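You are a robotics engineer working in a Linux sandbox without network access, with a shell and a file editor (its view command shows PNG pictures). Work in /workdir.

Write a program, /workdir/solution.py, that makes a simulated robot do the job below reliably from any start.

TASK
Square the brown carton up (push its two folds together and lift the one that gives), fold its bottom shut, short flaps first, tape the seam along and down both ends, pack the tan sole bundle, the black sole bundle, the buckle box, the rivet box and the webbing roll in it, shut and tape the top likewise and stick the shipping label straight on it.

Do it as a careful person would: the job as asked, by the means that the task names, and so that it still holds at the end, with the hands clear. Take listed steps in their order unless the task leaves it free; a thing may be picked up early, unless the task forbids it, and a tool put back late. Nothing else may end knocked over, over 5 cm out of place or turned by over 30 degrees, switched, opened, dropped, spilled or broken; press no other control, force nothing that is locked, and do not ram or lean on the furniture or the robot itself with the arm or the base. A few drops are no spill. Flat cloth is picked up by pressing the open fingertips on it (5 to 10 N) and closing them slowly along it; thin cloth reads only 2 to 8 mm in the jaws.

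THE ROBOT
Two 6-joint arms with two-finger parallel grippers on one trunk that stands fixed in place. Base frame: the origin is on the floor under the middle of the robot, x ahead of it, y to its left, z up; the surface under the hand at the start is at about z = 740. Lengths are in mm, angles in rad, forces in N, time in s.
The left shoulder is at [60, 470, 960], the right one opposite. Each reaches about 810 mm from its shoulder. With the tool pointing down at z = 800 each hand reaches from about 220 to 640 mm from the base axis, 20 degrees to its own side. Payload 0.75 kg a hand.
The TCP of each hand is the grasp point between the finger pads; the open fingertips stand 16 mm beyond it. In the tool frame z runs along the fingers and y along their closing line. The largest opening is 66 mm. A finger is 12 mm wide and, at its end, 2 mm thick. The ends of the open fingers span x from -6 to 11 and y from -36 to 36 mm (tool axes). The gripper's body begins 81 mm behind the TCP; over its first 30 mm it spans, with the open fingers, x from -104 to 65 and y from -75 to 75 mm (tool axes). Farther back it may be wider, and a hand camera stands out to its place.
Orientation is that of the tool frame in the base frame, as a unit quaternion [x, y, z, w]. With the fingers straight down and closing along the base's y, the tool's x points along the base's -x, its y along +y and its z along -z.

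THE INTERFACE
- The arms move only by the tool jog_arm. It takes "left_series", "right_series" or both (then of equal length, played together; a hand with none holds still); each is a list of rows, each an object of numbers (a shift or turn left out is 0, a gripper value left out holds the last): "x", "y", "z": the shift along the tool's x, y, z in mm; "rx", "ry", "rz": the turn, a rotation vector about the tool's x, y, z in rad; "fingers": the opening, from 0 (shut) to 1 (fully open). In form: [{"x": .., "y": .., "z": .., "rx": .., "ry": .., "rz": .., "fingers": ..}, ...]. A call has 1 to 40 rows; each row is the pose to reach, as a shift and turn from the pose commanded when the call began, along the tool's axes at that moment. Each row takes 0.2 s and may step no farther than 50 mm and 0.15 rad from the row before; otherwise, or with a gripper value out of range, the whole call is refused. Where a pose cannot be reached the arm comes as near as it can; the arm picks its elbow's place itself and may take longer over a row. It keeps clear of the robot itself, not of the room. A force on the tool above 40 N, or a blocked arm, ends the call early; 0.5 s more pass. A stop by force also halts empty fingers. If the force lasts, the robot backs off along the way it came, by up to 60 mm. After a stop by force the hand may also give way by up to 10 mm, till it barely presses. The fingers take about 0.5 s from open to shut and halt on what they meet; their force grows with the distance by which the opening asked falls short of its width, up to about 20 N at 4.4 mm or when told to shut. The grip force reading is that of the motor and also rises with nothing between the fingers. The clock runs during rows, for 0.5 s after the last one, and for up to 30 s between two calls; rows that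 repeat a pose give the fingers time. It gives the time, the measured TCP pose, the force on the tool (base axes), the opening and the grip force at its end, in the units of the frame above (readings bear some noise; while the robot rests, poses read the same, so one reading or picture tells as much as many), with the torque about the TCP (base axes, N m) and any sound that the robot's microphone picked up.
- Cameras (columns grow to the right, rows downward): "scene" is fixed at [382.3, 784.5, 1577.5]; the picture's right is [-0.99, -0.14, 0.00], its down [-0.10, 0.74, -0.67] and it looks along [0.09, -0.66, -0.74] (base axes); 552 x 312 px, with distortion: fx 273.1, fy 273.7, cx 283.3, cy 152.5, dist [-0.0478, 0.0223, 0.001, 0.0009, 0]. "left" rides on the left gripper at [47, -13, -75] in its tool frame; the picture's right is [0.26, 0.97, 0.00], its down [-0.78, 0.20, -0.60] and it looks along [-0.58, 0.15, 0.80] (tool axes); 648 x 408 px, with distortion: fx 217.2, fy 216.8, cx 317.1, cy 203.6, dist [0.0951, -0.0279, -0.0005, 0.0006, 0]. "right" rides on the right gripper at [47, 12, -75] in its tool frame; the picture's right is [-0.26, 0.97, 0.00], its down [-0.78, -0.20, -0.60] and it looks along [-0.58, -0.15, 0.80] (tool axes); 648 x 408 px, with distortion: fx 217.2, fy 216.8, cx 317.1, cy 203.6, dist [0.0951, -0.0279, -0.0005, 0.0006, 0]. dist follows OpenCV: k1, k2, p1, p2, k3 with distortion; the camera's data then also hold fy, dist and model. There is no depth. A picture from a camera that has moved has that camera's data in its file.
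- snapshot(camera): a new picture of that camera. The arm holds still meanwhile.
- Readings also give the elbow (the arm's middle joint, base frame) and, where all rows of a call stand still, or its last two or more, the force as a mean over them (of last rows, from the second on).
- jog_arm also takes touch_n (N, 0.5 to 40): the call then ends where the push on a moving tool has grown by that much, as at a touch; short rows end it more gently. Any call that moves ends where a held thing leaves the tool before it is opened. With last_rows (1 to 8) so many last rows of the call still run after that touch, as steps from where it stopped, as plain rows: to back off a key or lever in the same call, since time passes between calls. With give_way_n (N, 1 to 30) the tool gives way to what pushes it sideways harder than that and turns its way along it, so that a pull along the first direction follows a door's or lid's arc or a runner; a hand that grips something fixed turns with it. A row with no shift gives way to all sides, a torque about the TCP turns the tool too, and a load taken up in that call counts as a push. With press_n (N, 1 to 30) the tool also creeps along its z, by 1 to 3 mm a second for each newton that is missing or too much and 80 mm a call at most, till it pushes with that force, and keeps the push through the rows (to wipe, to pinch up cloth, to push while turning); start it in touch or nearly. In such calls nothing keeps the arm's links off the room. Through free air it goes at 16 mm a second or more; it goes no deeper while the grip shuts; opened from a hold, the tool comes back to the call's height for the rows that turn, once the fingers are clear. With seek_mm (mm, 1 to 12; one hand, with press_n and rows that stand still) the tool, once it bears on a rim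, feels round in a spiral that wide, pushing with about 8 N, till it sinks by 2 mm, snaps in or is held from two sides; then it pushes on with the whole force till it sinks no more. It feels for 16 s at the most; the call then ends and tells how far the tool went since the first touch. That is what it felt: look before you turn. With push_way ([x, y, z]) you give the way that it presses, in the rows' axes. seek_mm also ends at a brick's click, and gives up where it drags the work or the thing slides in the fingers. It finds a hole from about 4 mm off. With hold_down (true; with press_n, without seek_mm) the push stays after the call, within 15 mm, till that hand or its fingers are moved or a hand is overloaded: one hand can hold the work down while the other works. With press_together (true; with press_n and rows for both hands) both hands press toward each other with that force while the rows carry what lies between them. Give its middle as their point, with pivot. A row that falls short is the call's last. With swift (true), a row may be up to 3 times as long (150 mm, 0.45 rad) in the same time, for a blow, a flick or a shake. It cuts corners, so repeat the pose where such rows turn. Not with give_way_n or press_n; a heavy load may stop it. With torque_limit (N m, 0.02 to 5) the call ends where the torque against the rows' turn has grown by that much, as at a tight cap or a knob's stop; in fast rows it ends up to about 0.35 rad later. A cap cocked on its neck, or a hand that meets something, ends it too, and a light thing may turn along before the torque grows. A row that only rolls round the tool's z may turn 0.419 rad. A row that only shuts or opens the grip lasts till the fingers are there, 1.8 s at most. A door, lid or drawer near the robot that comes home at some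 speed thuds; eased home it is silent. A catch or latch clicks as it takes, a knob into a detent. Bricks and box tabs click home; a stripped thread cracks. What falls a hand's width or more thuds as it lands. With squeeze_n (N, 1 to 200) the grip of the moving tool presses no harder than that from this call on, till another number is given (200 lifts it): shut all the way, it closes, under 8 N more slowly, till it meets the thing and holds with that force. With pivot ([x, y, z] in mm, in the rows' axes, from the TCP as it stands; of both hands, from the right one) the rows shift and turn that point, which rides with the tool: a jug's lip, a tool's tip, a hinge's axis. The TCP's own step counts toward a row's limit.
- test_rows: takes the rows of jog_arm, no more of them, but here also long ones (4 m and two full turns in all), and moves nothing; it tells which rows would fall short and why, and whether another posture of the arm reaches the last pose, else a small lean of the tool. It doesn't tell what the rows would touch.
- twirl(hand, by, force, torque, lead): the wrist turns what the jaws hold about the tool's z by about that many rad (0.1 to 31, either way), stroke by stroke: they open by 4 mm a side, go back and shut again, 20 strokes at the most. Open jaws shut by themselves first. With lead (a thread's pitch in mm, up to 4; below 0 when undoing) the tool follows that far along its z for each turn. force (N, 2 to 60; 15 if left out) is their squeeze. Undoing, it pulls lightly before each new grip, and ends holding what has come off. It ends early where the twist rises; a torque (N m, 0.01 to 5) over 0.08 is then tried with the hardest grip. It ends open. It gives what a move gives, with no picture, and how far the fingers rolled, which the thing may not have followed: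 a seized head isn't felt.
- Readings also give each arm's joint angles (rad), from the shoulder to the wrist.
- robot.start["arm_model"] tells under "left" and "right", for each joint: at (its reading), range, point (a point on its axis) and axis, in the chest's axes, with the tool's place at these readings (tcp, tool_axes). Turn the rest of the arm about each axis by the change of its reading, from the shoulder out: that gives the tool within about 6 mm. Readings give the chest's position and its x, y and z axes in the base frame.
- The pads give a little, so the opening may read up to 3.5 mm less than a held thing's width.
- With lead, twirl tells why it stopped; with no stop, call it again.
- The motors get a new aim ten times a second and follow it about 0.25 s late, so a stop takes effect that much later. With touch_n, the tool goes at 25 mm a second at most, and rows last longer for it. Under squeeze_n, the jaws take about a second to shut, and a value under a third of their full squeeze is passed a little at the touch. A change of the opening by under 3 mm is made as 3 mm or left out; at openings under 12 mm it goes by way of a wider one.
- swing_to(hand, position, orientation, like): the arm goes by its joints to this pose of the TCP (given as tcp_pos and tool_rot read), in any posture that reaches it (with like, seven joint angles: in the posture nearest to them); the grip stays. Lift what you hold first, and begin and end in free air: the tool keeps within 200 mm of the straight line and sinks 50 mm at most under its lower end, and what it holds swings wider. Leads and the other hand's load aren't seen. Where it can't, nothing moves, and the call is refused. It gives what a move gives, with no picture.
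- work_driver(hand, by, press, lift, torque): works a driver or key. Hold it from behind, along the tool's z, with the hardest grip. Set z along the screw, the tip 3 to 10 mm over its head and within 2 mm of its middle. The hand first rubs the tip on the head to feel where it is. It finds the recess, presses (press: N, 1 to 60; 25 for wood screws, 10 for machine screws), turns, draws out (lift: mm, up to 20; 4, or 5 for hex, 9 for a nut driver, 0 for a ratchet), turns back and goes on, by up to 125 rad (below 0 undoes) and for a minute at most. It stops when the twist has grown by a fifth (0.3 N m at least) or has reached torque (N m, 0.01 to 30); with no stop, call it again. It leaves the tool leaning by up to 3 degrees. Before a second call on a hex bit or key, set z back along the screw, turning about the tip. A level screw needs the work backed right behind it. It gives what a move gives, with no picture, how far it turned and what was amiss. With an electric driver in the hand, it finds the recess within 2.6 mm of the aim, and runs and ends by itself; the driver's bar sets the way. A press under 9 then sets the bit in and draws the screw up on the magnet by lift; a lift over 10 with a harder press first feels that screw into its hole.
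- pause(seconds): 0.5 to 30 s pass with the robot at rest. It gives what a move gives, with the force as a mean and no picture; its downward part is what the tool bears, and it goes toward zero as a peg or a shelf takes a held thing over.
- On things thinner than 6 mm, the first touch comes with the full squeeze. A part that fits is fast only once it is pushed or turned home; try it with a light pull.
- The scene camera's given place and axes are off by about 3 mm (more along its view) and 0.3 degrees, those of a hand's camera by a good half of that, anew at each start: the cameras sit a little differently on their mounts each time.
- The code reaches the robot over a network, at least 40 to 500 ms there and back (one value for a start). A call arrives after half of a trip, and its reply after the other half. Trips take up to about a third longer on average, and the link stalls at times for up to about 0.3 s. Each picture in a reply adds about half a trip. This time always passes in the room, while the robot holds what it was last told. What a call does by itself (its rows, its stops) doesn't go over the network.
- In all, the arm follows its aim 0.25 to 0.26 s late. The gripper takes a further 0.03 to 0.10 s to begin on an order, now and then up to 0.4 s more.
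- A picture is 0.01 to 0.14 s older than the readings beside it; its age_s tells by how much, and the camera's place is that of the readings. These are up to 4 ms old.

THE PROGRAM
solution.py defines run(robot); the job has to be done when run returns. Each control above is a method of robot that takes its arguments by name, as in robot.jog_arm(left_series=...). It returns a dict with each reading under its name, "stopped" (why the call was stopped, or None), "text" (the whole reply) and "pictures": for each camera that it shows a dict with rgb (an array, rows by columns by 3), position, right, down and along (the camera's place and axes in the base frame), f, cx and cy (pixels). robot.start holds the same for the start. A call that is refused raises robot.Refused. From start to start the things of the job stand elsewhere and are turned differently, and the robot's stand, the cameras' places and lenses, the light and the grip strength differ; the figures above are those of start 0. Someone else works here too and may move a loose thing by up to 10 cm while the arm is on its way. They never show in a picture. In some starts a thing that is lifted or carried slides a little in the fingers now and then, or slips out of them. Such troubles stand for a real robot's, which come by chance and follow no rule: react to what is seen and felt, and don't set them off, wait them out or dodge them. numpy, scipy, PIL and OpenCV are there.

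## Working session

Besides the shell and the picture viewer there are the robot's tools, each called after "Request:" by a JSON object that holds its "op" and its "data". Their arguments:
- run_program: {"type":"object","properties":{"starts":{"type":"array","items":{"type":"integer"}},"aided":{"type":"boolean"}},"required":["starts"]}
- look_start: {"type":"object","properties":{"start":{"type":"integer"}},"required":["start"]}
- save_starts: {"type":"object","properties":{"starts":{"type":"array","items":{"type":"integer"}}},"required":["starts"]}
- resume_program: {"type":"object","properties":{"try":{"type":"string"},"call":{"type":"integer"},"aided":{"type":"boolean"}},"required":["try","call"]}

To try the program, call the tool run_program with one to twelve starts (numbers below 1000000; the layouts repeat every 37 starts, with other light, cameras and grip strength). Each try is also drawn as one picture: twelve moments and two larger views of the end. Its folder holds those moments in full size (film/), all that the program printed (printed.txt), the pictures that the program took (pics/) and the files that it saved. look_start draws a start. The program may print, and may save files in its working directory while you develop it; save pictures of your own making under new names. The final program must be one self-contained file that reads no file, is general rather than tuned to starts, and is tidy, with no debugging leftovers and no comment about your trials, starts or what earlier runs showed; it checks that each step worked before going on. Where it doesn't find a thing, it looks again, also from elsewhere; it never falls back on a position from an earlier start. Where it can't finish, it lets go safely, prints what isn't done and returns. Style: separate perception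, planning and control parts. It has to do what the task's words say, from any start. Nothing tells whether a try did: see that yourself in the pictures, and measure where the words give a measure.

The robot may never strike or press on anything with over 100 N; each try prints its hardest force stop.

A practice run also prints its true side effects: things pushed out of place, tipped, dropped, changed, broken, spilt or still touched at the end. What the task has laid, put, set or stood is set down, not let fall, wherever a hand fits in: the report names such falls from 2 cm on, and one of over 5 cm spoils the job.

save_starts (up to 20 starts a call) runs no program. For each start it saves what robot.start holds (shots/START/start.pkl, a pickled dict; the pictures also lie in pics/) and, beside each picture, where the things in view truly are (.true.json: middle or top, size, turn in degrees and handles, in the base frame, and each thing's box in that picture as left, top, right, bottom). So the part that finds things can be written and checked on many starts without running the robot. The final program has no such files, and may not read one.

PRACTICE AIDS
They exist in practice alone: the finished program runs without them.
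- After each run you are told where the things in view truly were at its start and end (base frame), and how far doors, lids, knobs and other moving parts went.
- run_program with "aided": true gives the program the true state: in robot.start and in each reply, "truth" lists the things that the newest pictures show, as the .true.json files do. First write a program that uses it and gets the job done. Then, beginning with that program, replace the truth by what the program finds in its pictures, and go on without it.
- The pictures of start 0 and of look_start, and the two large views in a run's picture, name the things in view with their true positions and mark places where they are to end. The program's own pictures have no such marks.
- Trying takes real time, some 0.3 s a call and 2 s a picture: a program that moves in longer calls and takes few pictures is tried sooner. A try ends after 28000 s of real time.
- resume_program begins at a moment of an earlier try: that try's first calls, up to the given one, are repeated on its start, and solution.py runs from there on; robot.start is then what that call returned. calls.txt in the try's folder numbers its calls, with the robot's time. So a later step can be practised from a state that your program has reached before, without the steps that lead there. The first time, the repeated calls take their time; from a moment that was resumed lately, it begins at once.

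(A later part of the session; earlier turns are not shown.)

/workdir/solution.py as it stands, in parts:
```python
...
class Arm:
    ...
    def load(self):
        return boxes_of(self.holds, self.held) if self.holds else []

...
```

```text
truly, at the start (base frame, mm): brown carton middle [386.0, 111.0, 742.0], turned -89.0 degrees; tan sole bundle middle [419.0, -218.0, 768.0], turned -86.0 degrees; brown carton inside top [341.0, 111.0, 823.0], turned -89.0 degrees; black sole bundle middle [420.0, -308.0, 768.0], turned -86.0 degrees; buckle box middle [574.0, -208.0, 767.0], turned -93.0 degrees; rivet box middle [575.0, -286.0, 765.0], turned -93.0 degrees; webbing roll middle [561.0, -369.0, 761.0], turned -89.0 degrees; shipping label middle [525.0, 460.0, 824.0], turned -90.0 degrees; brown carton back wall middle [388.0, -48.0, 751.0], turned to 178.0 degrees (shut 90.0, open 0.0); brown carton back bottom flap middle [297.0, -50.0, 751.0], turned to 0.0 degrees (shut 90.0, open 0.0); brown carton back top flap middle [479.0, -47.0, 751.0], turned to 0.0 degrees (shut 90.0, open 0.0); sample board middle [485.0, -292.0, 744.0], turned -89.0 degrees; brown carton left wall middle [386.0, 142.0, 748.0], turned to 2.0 degrees (shut 90.0, open 0.0); brown carton left bottom flap middle [298.0, 140.0, 748.0], turned to 0.0 degrees (shut 90.0, open 0.0); brown carton front bottom flap middle [295.0, 110.0, 742.0], turned to 0.0 degrees (shut 90.0, open 0.0); brown carton left top flap middle [473.0, 143.0, 748.0], turned to 0.0 degrees (shut 90.0, open 0.0)
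truly, at the end (base frame, mm): brown carton middle [457.0, -72.0, 792.0], turned -126.0 degrees; shipping label middle [358.0, -5.0, 845.0], turned -36.0 degrees; red tape gun middle [458.0, 312.0, 778.0], turned 2.0 degrees; tape and label board middle [460.0, 385.0, 744.0], turned -90.0 degrees; label feeder middle [551.0, 460.0, 786.0], turned -90.0 degrees; sample board middle [485.0, -292.0, 744.0], turned -89.0 degrees; brown carton right top flap middle [349.0, -82.0, 839.0], turned to 90.0 degrees (shut 90.0, open 0.0); brown carton right wall middle [325.0, -115.0, 792.0], turned to 89.8 degrees (shut 90.0, open 0.0); brown carton front top flap middle [424.0, -49.0, 843.0], turned to 90.3 degrees (shut 90.0, open 0.0); brown carton left top flap middle [433.0, 33.0, 839.0], turned to 90.0 degrees (shut 90.0, open 0.0); brown carton left wall middle [456.0, 66.0, 792.0], turned to 89.8 degrees (shut 90.0, open 0.0); brown carton right bottom flap middle [349.0, -82.0, 745.0], turned to 89.7 degrees (shut 90.0, open 0.0); brown carton back top flap middle [357.0, -1.0, 843.0], turned to 90.2 degrees (shut 90.0, open 0.0)
truly, parts that move: brown carton back wall turns from 90 (shut) to 0 (open) degrees: 178 at the start, 45 to 178 on the way, 90.2 at the end; brown carton back bottom flap turns from 90 (shut) to 0 (open) degrees: 0 at the start, -6.4 to 90.3 on the way, 90 at the end; brown carton back top flap turns from 90 (shut) to 0 (open) degrees: 0 at the start, -77.1 to 90.3 on the way, 90.2 at the end; brown carton left wall turns from 90 (shut) to 0 (open) degrees: 2 at the start, 2 to 135 on the way, 89.8 at the end; brown carton left bottom flap turns from 90 (shut) to 0 (open) degrees: 0 at the start, 0 to 131.5 on the way, 89.7 at the end;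 brown carton front bottom flap turns from 90 (shut) to 0 (open) degrees: 0 at the start, -1 to 90.3 on the way, 90 at the end; brown carton left top flap turns from 90 (shut) to 0 (open) degrees: 0 at the start, 0 to 134.7 on the way, 90 at the end; brown carton right bottom flap turns from 90 (shut) to 0 (open) degrees: -0 at the start, -0 to 137.7 on the way, 89.7 at the end

start 587: the program ran to its end; ended at 1371 s after 718 calls; force stops 0; side effects: none; picture: runs/108_start587/film.png
truly, at the start (base frame, mm): tan sole bundle middle [405.0, -350.0, 768.0], turned -87.0 degrees; brown carton inside top [395.0, 0.0, 823.0], turned -90.0 degrees; black sole bundle middle [405.0, -440.0, 768.0], turned -87.0 degrees; buckle box middle [560.0, -342.0, 767.0], turned -94.0 degrees; rivet box middle [560.0, -420.0, 765.0], turned -94.0 degrees; webbing roll middle [545.0, -503.0, 761.0], turned -90.0 degrees; shipping label middle [525.0, 360.0, 824.0], turned -90.0 degrees; brown carton left bottom flap middle [353.0, 30.0, 748.0], turned to 0.0 degrees (shut 90.0, open 0.0); brown carton front bottom flap middle [349.0, 0.0, 742.0], turned to 0.0 degrees (shut 90.0, open 0.0); brown carton left wall middle [440.0, 30.0, 748.0], turned to 2.0 degrees (shut 90.0, open 0.0); brown carton back bottom flap middle [349.0, -160.0, 751.0], turned to 0.0 degrees (shut 90.0, open 0.0); brown carton left top flap middle [527.0, 30.0, 748.0], turned to 0.0 degrees (shut 90.0, open 0.0); brown carton back wall middle [440.0, -160.0, 751.0], turned to 178.0 degrees (shut 90.0, open 0.0); brown carton front top flap middle [531.0, 0.0, 742.0], turned to 0.0 degrees (shut 90.0, open 0.0); brown carton right bottom flap middle [353.0, -190.0, 745.0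], turned to -0.0 degrees (shut 90.0, open 0.0); sample board middle [470.0, -425.0, 744.0], turned -90.0 degrees
truly, at the end (base frame, mm): brown carton middle [443.0, -99.0, 792.0], turned -131.0 degrees; shipping label middle [350.0, -22.0, 845.0], turned -41.0 degrees; sample board middle [470.0, -425.0, 744.0], turned -90.0 degrees; brown carton right top flap middle [335.0, -100.0, 839.0], turned to 90.0 degrees (shut 90.0, open 0.0); tape and label board middle [460.0, 285.0, 744.0], turned -90.0 degrees; label feeder middle [551.0, 360.0, 786.0], turned -90.0 degrees; brown carton right wall middle [308.0, -131.0, 792.0], turned to 90.0 degrees (shut 90.0, open 0.0); red tape gun middle [456.0, 211.0, 778.0], turned 0.0 degrees; brown carton front top flap middle [412.0, -73.0, 843.0], turned to 90.3 degrees (shut 90.0, open 0.0); brown carton back top flap middle [350.0, -19.0, 843.0], turned to 90.2 degrees (shut 90.0, open 0.0); brown carton left top flap middle [427.0, 8.0, 839.0], turned to 90.0 degrees (shut 90.0, open 0.0)
truly, parts that move: brown carton left bottom flap turns from 90 (shut) to 0 (open) degrees: 0 at the start, -1.2 to 134.3 on the way, 89.8 at the end; brown carton front bottom flap turns from 90 (shut) to 0 (open) degrees: 0 at the start, -0.8 to 90.3 on the way, 90.1 at the end; brown carton left wall turns from 90 (shut) to 0 (open) degrees: 2 at the start, 2 to 135 on the way, 90 at the end; brown carton back bottom flap turns from 90 (shut) to 0 (open) degrees: 0 at the start, -5.6 to 90.3 on the way, 90 at the end; brown carton left top flap turns from 90 (shut) to 0 (open) degrees: 0 at the start, 0 to 135.6 on the way, 90 at the end; brown carton back wall turns from 90 (shut) to 0 (open) degrees: 178 at the start, 45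 to 178 on the way, 90 at the end; brown carton front top flap turns from 90 (shut) to 0 (open) degrees: 0 at the start, -73.5 to 90.3 on the way, 90.3 at the end; brown carton right bottom flap turns from 90 (shut) to 0 (open) degrees: -0 at the start, -0 to 137.7 on the way, 89.7 at the end

start 590: the program ran to its end; ended at 1400 s after 764 calls; force stops 0; side effects: none; picture: runs/108_start590/film.png
truly, at the start (base frame, mm): tan sole bundle middle [405.0, -327.0, 768.0], turned -85.0 degrees; brown carton inside top [443.0, 19.0, 823.0], turned -96.0 degrees; black sole bundle middle [408.0, -417.0, 768.0], turned -85.0 degrees; buckle box middle [560.0, -315.0, 767.0], turned -92.0 degrees; rivet box middle [562.0, -393.0, 765.0], turned -92.0 degrees; webbing roll middle [549.0, -476.0, 761.0], turned -88.0 degrees; shipping label middle [525.0, 360.0, 824.0], turned -90.0 degrees; brown carton left bottom flap middle [403.0, 53.0, 748.0], turned to 0.0 degrees (shut 90.0, open 0.0); brown carton front bottom flap middle [396.0, 24.0, 742.0], turned to 0.0 degrees (shut 90.0, open 0.0); red tape gun middle [453.0, 211.0, 778.0], turned 0.0 degrees; brown carton left wall middle [490.0, 44.0, 748.0], turned to 2.0 degrees (shut 90.0, open 0.0); brown carton back bottom flap middle [379.0, -135.0, 751.0], turned to 0.0 degrees (shut 90.0, open 0.0); tape and label board middle [460.0, 285.0, 744.0], turned -90.0 degrees; brown carton left top flap middle [577.0, 34.0, 748.0], turned to 0.0 degrees (shut 90.0, open 0.0); brown carton back wall middle [469.0, -145.0, 751.0], turned to 178.0 degrees (shut 90.0, open 0.0); brown carton front top flap middle [578.0, 4.0, 742.0], turned to 0.0 degrees (shut 90.0, open 0.0)
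truly, at the end (base frame, mm): brown carton middle [445.0, -104.0, 792.0], turned -134.0 degrees; shipping label middle [357.0, -22.0, 845.0], turned -43.0 degrees; sample board middle [472.0, -400.0, 744.0], turned -88.0 degrees; tape and label board middle [460.0, 285.0, 744.0], turned -90.0 degrees; label feeder middle [551.0, 360.0, 786.0], turned -90.0 degrees; brown carton right top flap middle [336.0, -98.0, 839.0], turned to 90.0 degrees (shut 90.0, open 0.0); red tape gun middle [462.0, 216.0, 778.0], turned 2.0 degrees; brown carton right wall middle [308.0, -127.0, 792.0], turned to 89.9 degrees (shut 90.0, open 0.0); brown carton front top flap middle [415.0, -76.0, 843.0], turned to 90.3 degrees (shut 90.0, open 0.0); brown carton back top flap middle [357.0, -18.0, 843.0], turned to 90.2 degrees (shut 90.0, open 0.0)
truly, parts that move: brown carton left bottom flap turns from 90 (shut) to 0 (open) degrees: 0 at the start, 0 to 131 on the way, 89.7 at the end; brown carton front bottom flap turns from 90 (shut) to 0 (open) degrees: 0 at the start, -1.4 to 90.3 on the way, 90.1 at the end; brown carton left wall turns from 90 (shut) to 0 (open) degrees: 2 at the start, 2 to 135 on the way, 89.9 at the end; brown carton back bottom flap turns from 90 (shut) to 0 (open) degrees: 0 at the start, -6.7 to 90.3 on the way, 90 at the end; brown carton left top flap turns from 90 (shut) to 0 (open) degrees: 0 at the start, 0 to 134.8 on the way, 90 at the end; brown carton back wall turns from 90 (shut) to 0 (open) degrees: 178 at the start, 45 to 178 on the way, 90.1 at the end; brown carton front top flap turns from 90 (shut) to 0 (open) degrees: 0 at the start, -74.5 to 90.3 on the way, 90.3 at the end; brown carton back top flap turns from 90 (shut) to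 0 (open) degrees: 0 at the start, -79 to 90.3 on the way, 90.2 at the end
```

```bash
cd /workdir && A="108_start557 108_start560 108_start563 108_start566 108_start569 108_start572"; B="108_start575 108_start578 108_start581 108_start584 108_start587 108_start590"; python3 endviews.py v/end108a.png $A; python3 endviews.py v/end108b.png $B; python3 midviews.py v/mid108a.png $A; python3 midviews.py v/mid108b.png $B; ls -la v/*108*
```

```text
-rw-r--r-- 1 agent agent 1487976 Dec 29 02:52 v/end108a.png
-rw-r--r-- 1 agent agent 1483614 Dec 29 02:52 v/end108b.png
-rw-r--r-- 1 agent agent 1429580 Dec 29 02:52 v/mid108a.png
-rw-r--r-- 1 agent agent 1407270 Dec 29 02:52 v/mid108b.png
```

View /workdir/v/end108a.png

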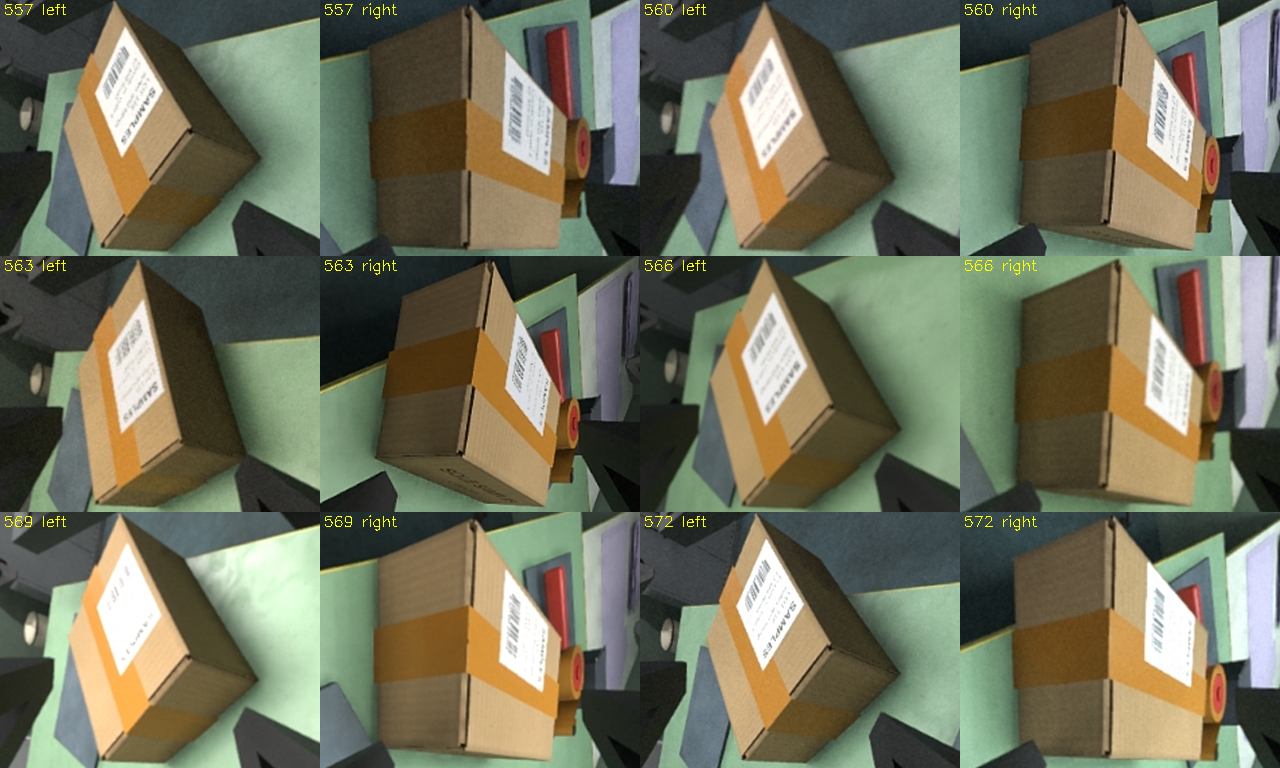

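View /workdir/v/end108b.png

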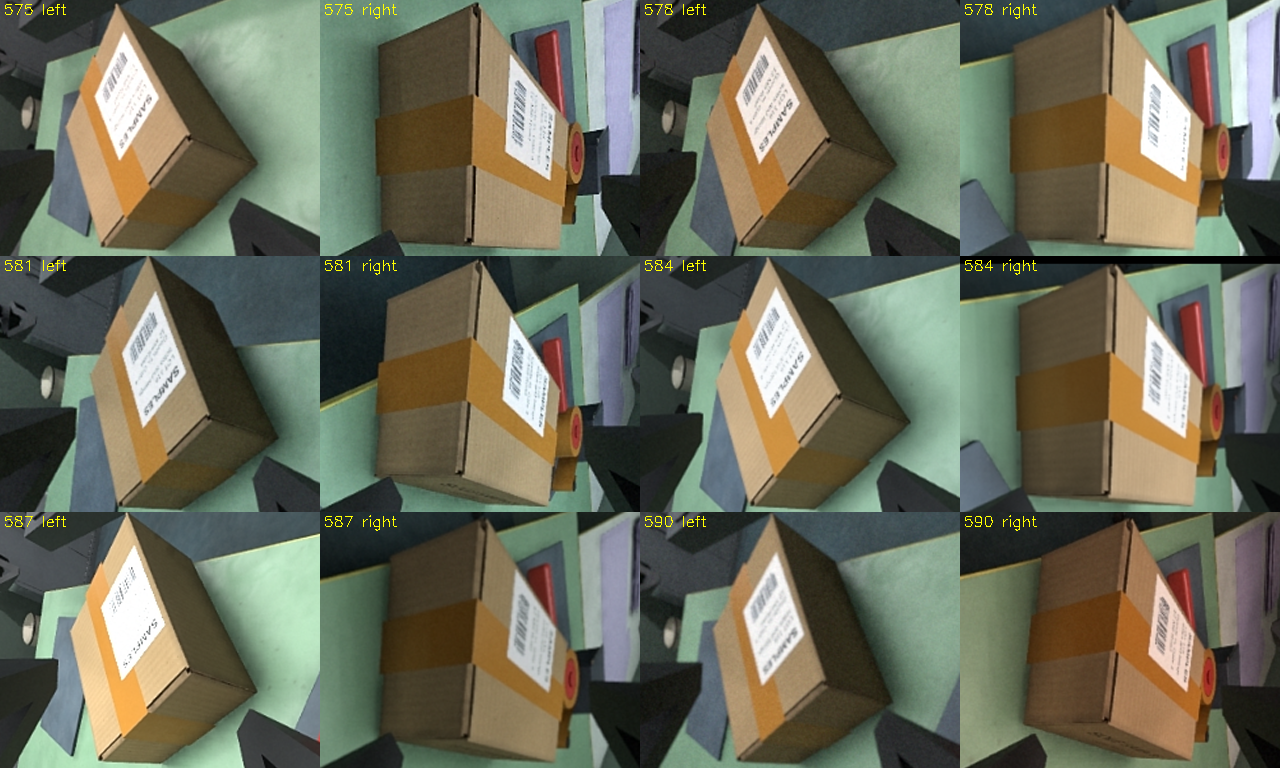

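View /workdir/v/mid108a.png

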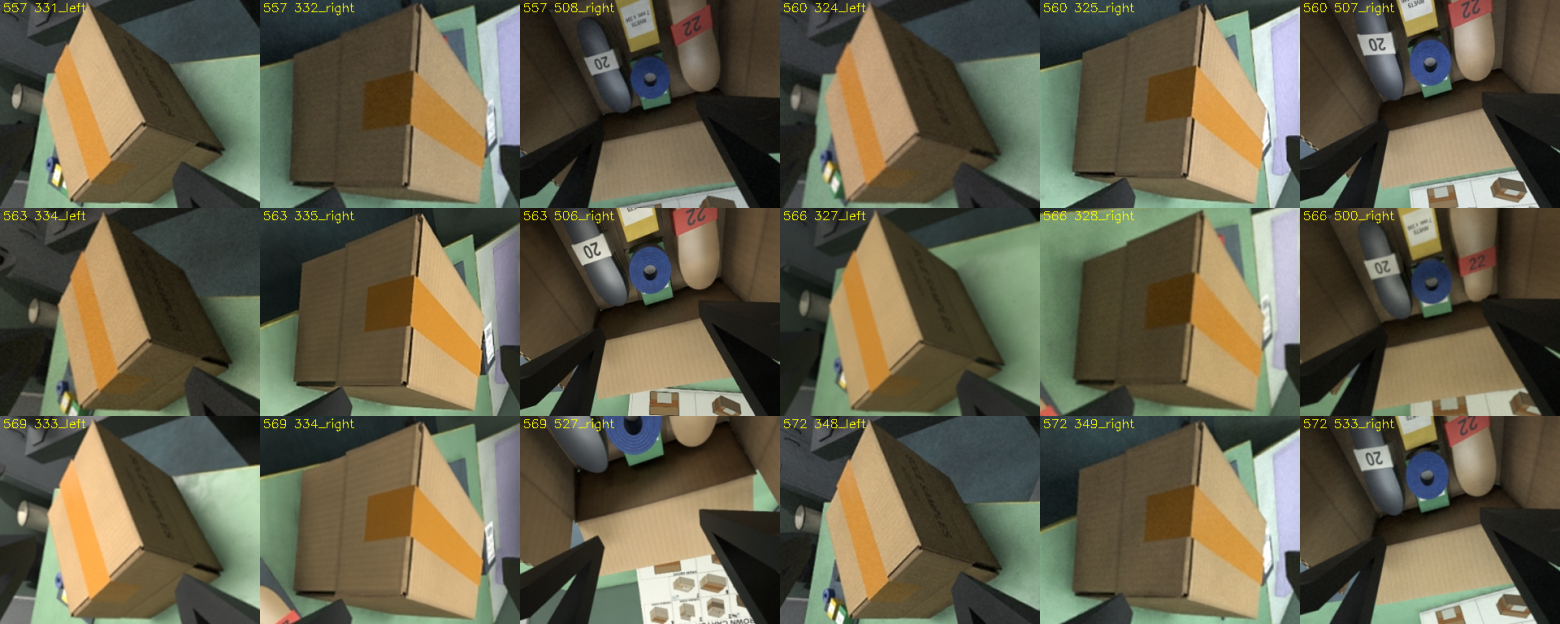

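View /workdir/v/mid108b.png

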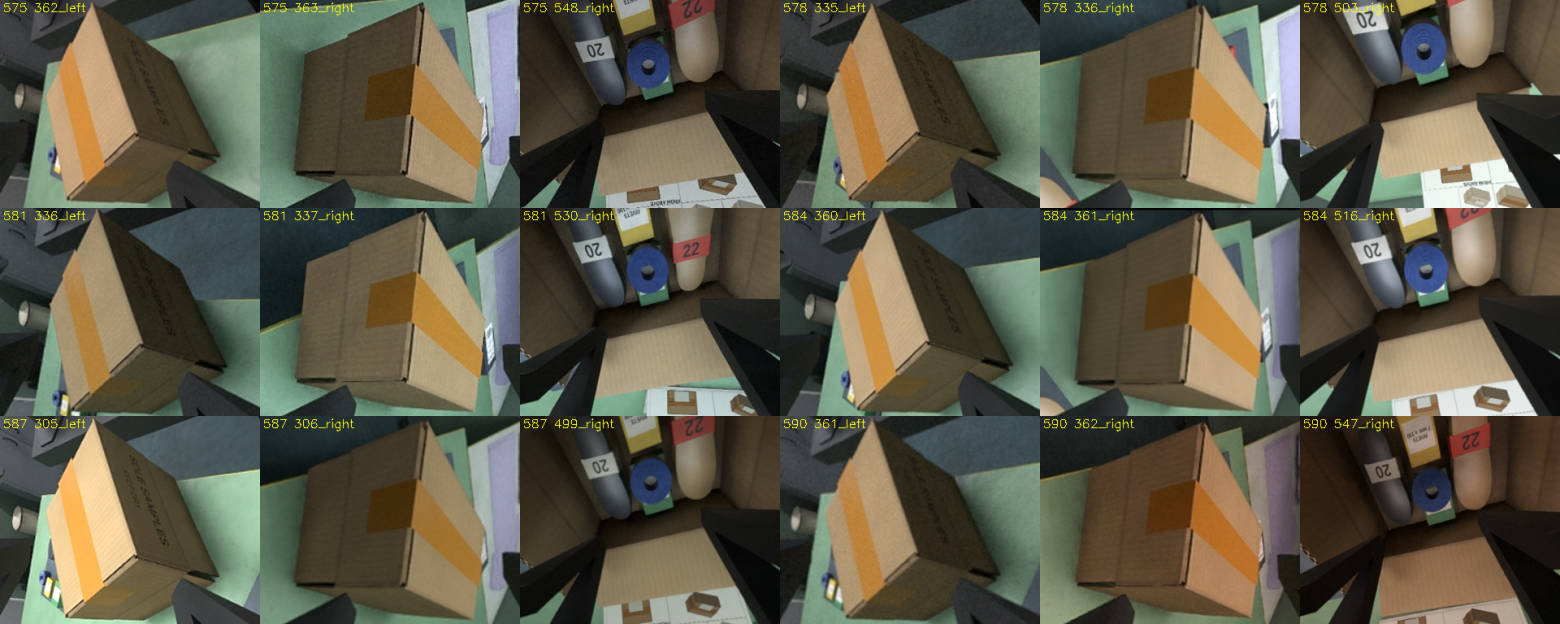

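```bash
cd /workdir && python3 - <<'E'
import glob,os,json,cv2,numpy as np
def seq(run):
    fs=sorted(glob.glob(f'runs/{run}/pics/*.png'),key=lambda p:int(os.path.basename(p).split('_')[0]))
    return [(int(os.path.basename(f).split('_')[0]),os.path.basename(f).split('_')[1][:-4],f,json.load(open(f[:-4]+'.json'))) for f in fs]
for r in sorted(glob.glob('runs/108_*')):
    S=seq(r[5:]); print(r[-3:],'gun checks at calls',[s[0] for s in S if s[1]=='right' and abs(s[3]['along'][2])<0.42 and s[0]>60])
a=[s for s in seq('108_start569') if s[1]=='right' and 495<=s[0]<=540]
b=[s for s in seq('108_start581') if s[1]=='right' and 385<=s[0]<=425]
print([s[0] for s in a],[s[0] for s in b])
ims=[]
for tag,ss in (('569',a[:4]+a[-2:]),('581',b[:6])):
    for s in ss:
        im=cv2.resize(cv2.imread(s[2]),(390,246),interpolation=cv2.INTER_AREA); cv2.putText(im,f'{tag} {s[0]}',(3,14),0,.5,(0,255,255),1); ims.append(im)
M=np.zeros(((len(ims)+2)//3*246,3*390,3),np.uint8)
for k,i in enumerate(ims): M[k//3*246:k//3*246+246,k%3*390:k%3*390+390]=i
cv2.imwrite('v/x.png',M)
E
cmp solution.py runs/108_start590/solution.py && cmp solution.py keep/final_107.py && echo "solution.py is the file that was run"
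```

```text
557 gun checks at calls [124, 171, 214, 274, 340, 562, 600, 658]
560 gun checks at calls [174, 212, 271, 564, 607, 666]
563 gun checks at calls [127, 176, 217, 277, 341, 557, 600, 659]
566 gun checks at calls [128, 171, 211, 271, 335, 552, 594, 652, 654]
569 gun checks at calls [128, 175, 203, 250, 276, 341, 455, 457, 578, 603, 651, 676]
572 gun checks at calls [184, 232, 293, 589, 629, 690]
575 gun checks at calls [158, 204, 248, 306, 601, 642, 701]
578 gun checks at calls [178, 204, 279, 342, 559, 596, 654]
581 gun checks at calls [129, 178, 221, 281, 343, 585, 627, 686]
584 gun checks at calls [157, 204, 249, 308, 368, 568, 605, 665]
587 gun checks at calls [146, 186, 248, 556, 593, 651]
590 gun checks at calls [156, 204, 247, 306, 602, 643, 701]
[495, 503, 508, 510, 519, 527, 531, 539] [396, 401, 403, 406, 408, 420]
solution.py is the file that was run
```

View /workdir/v/x.png

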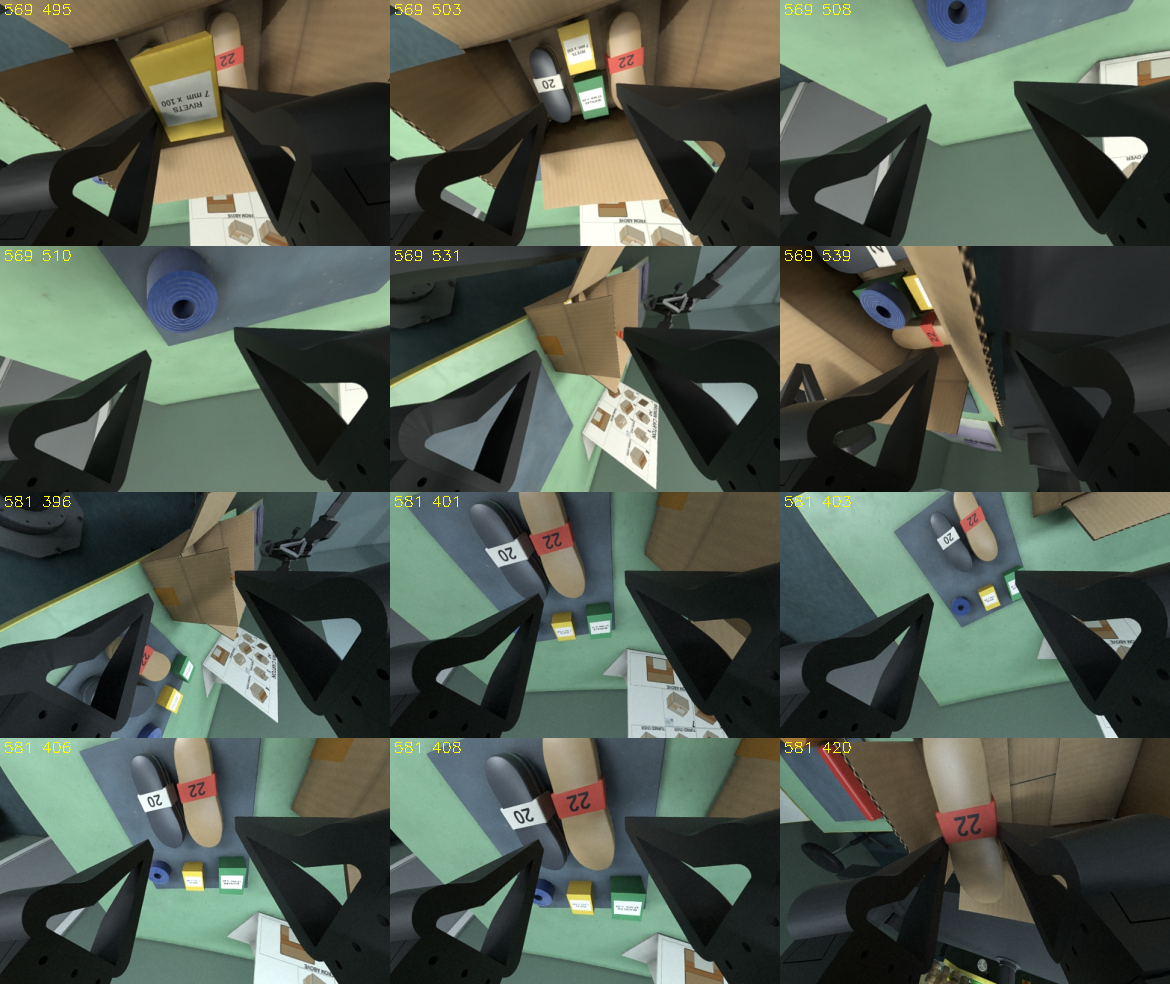

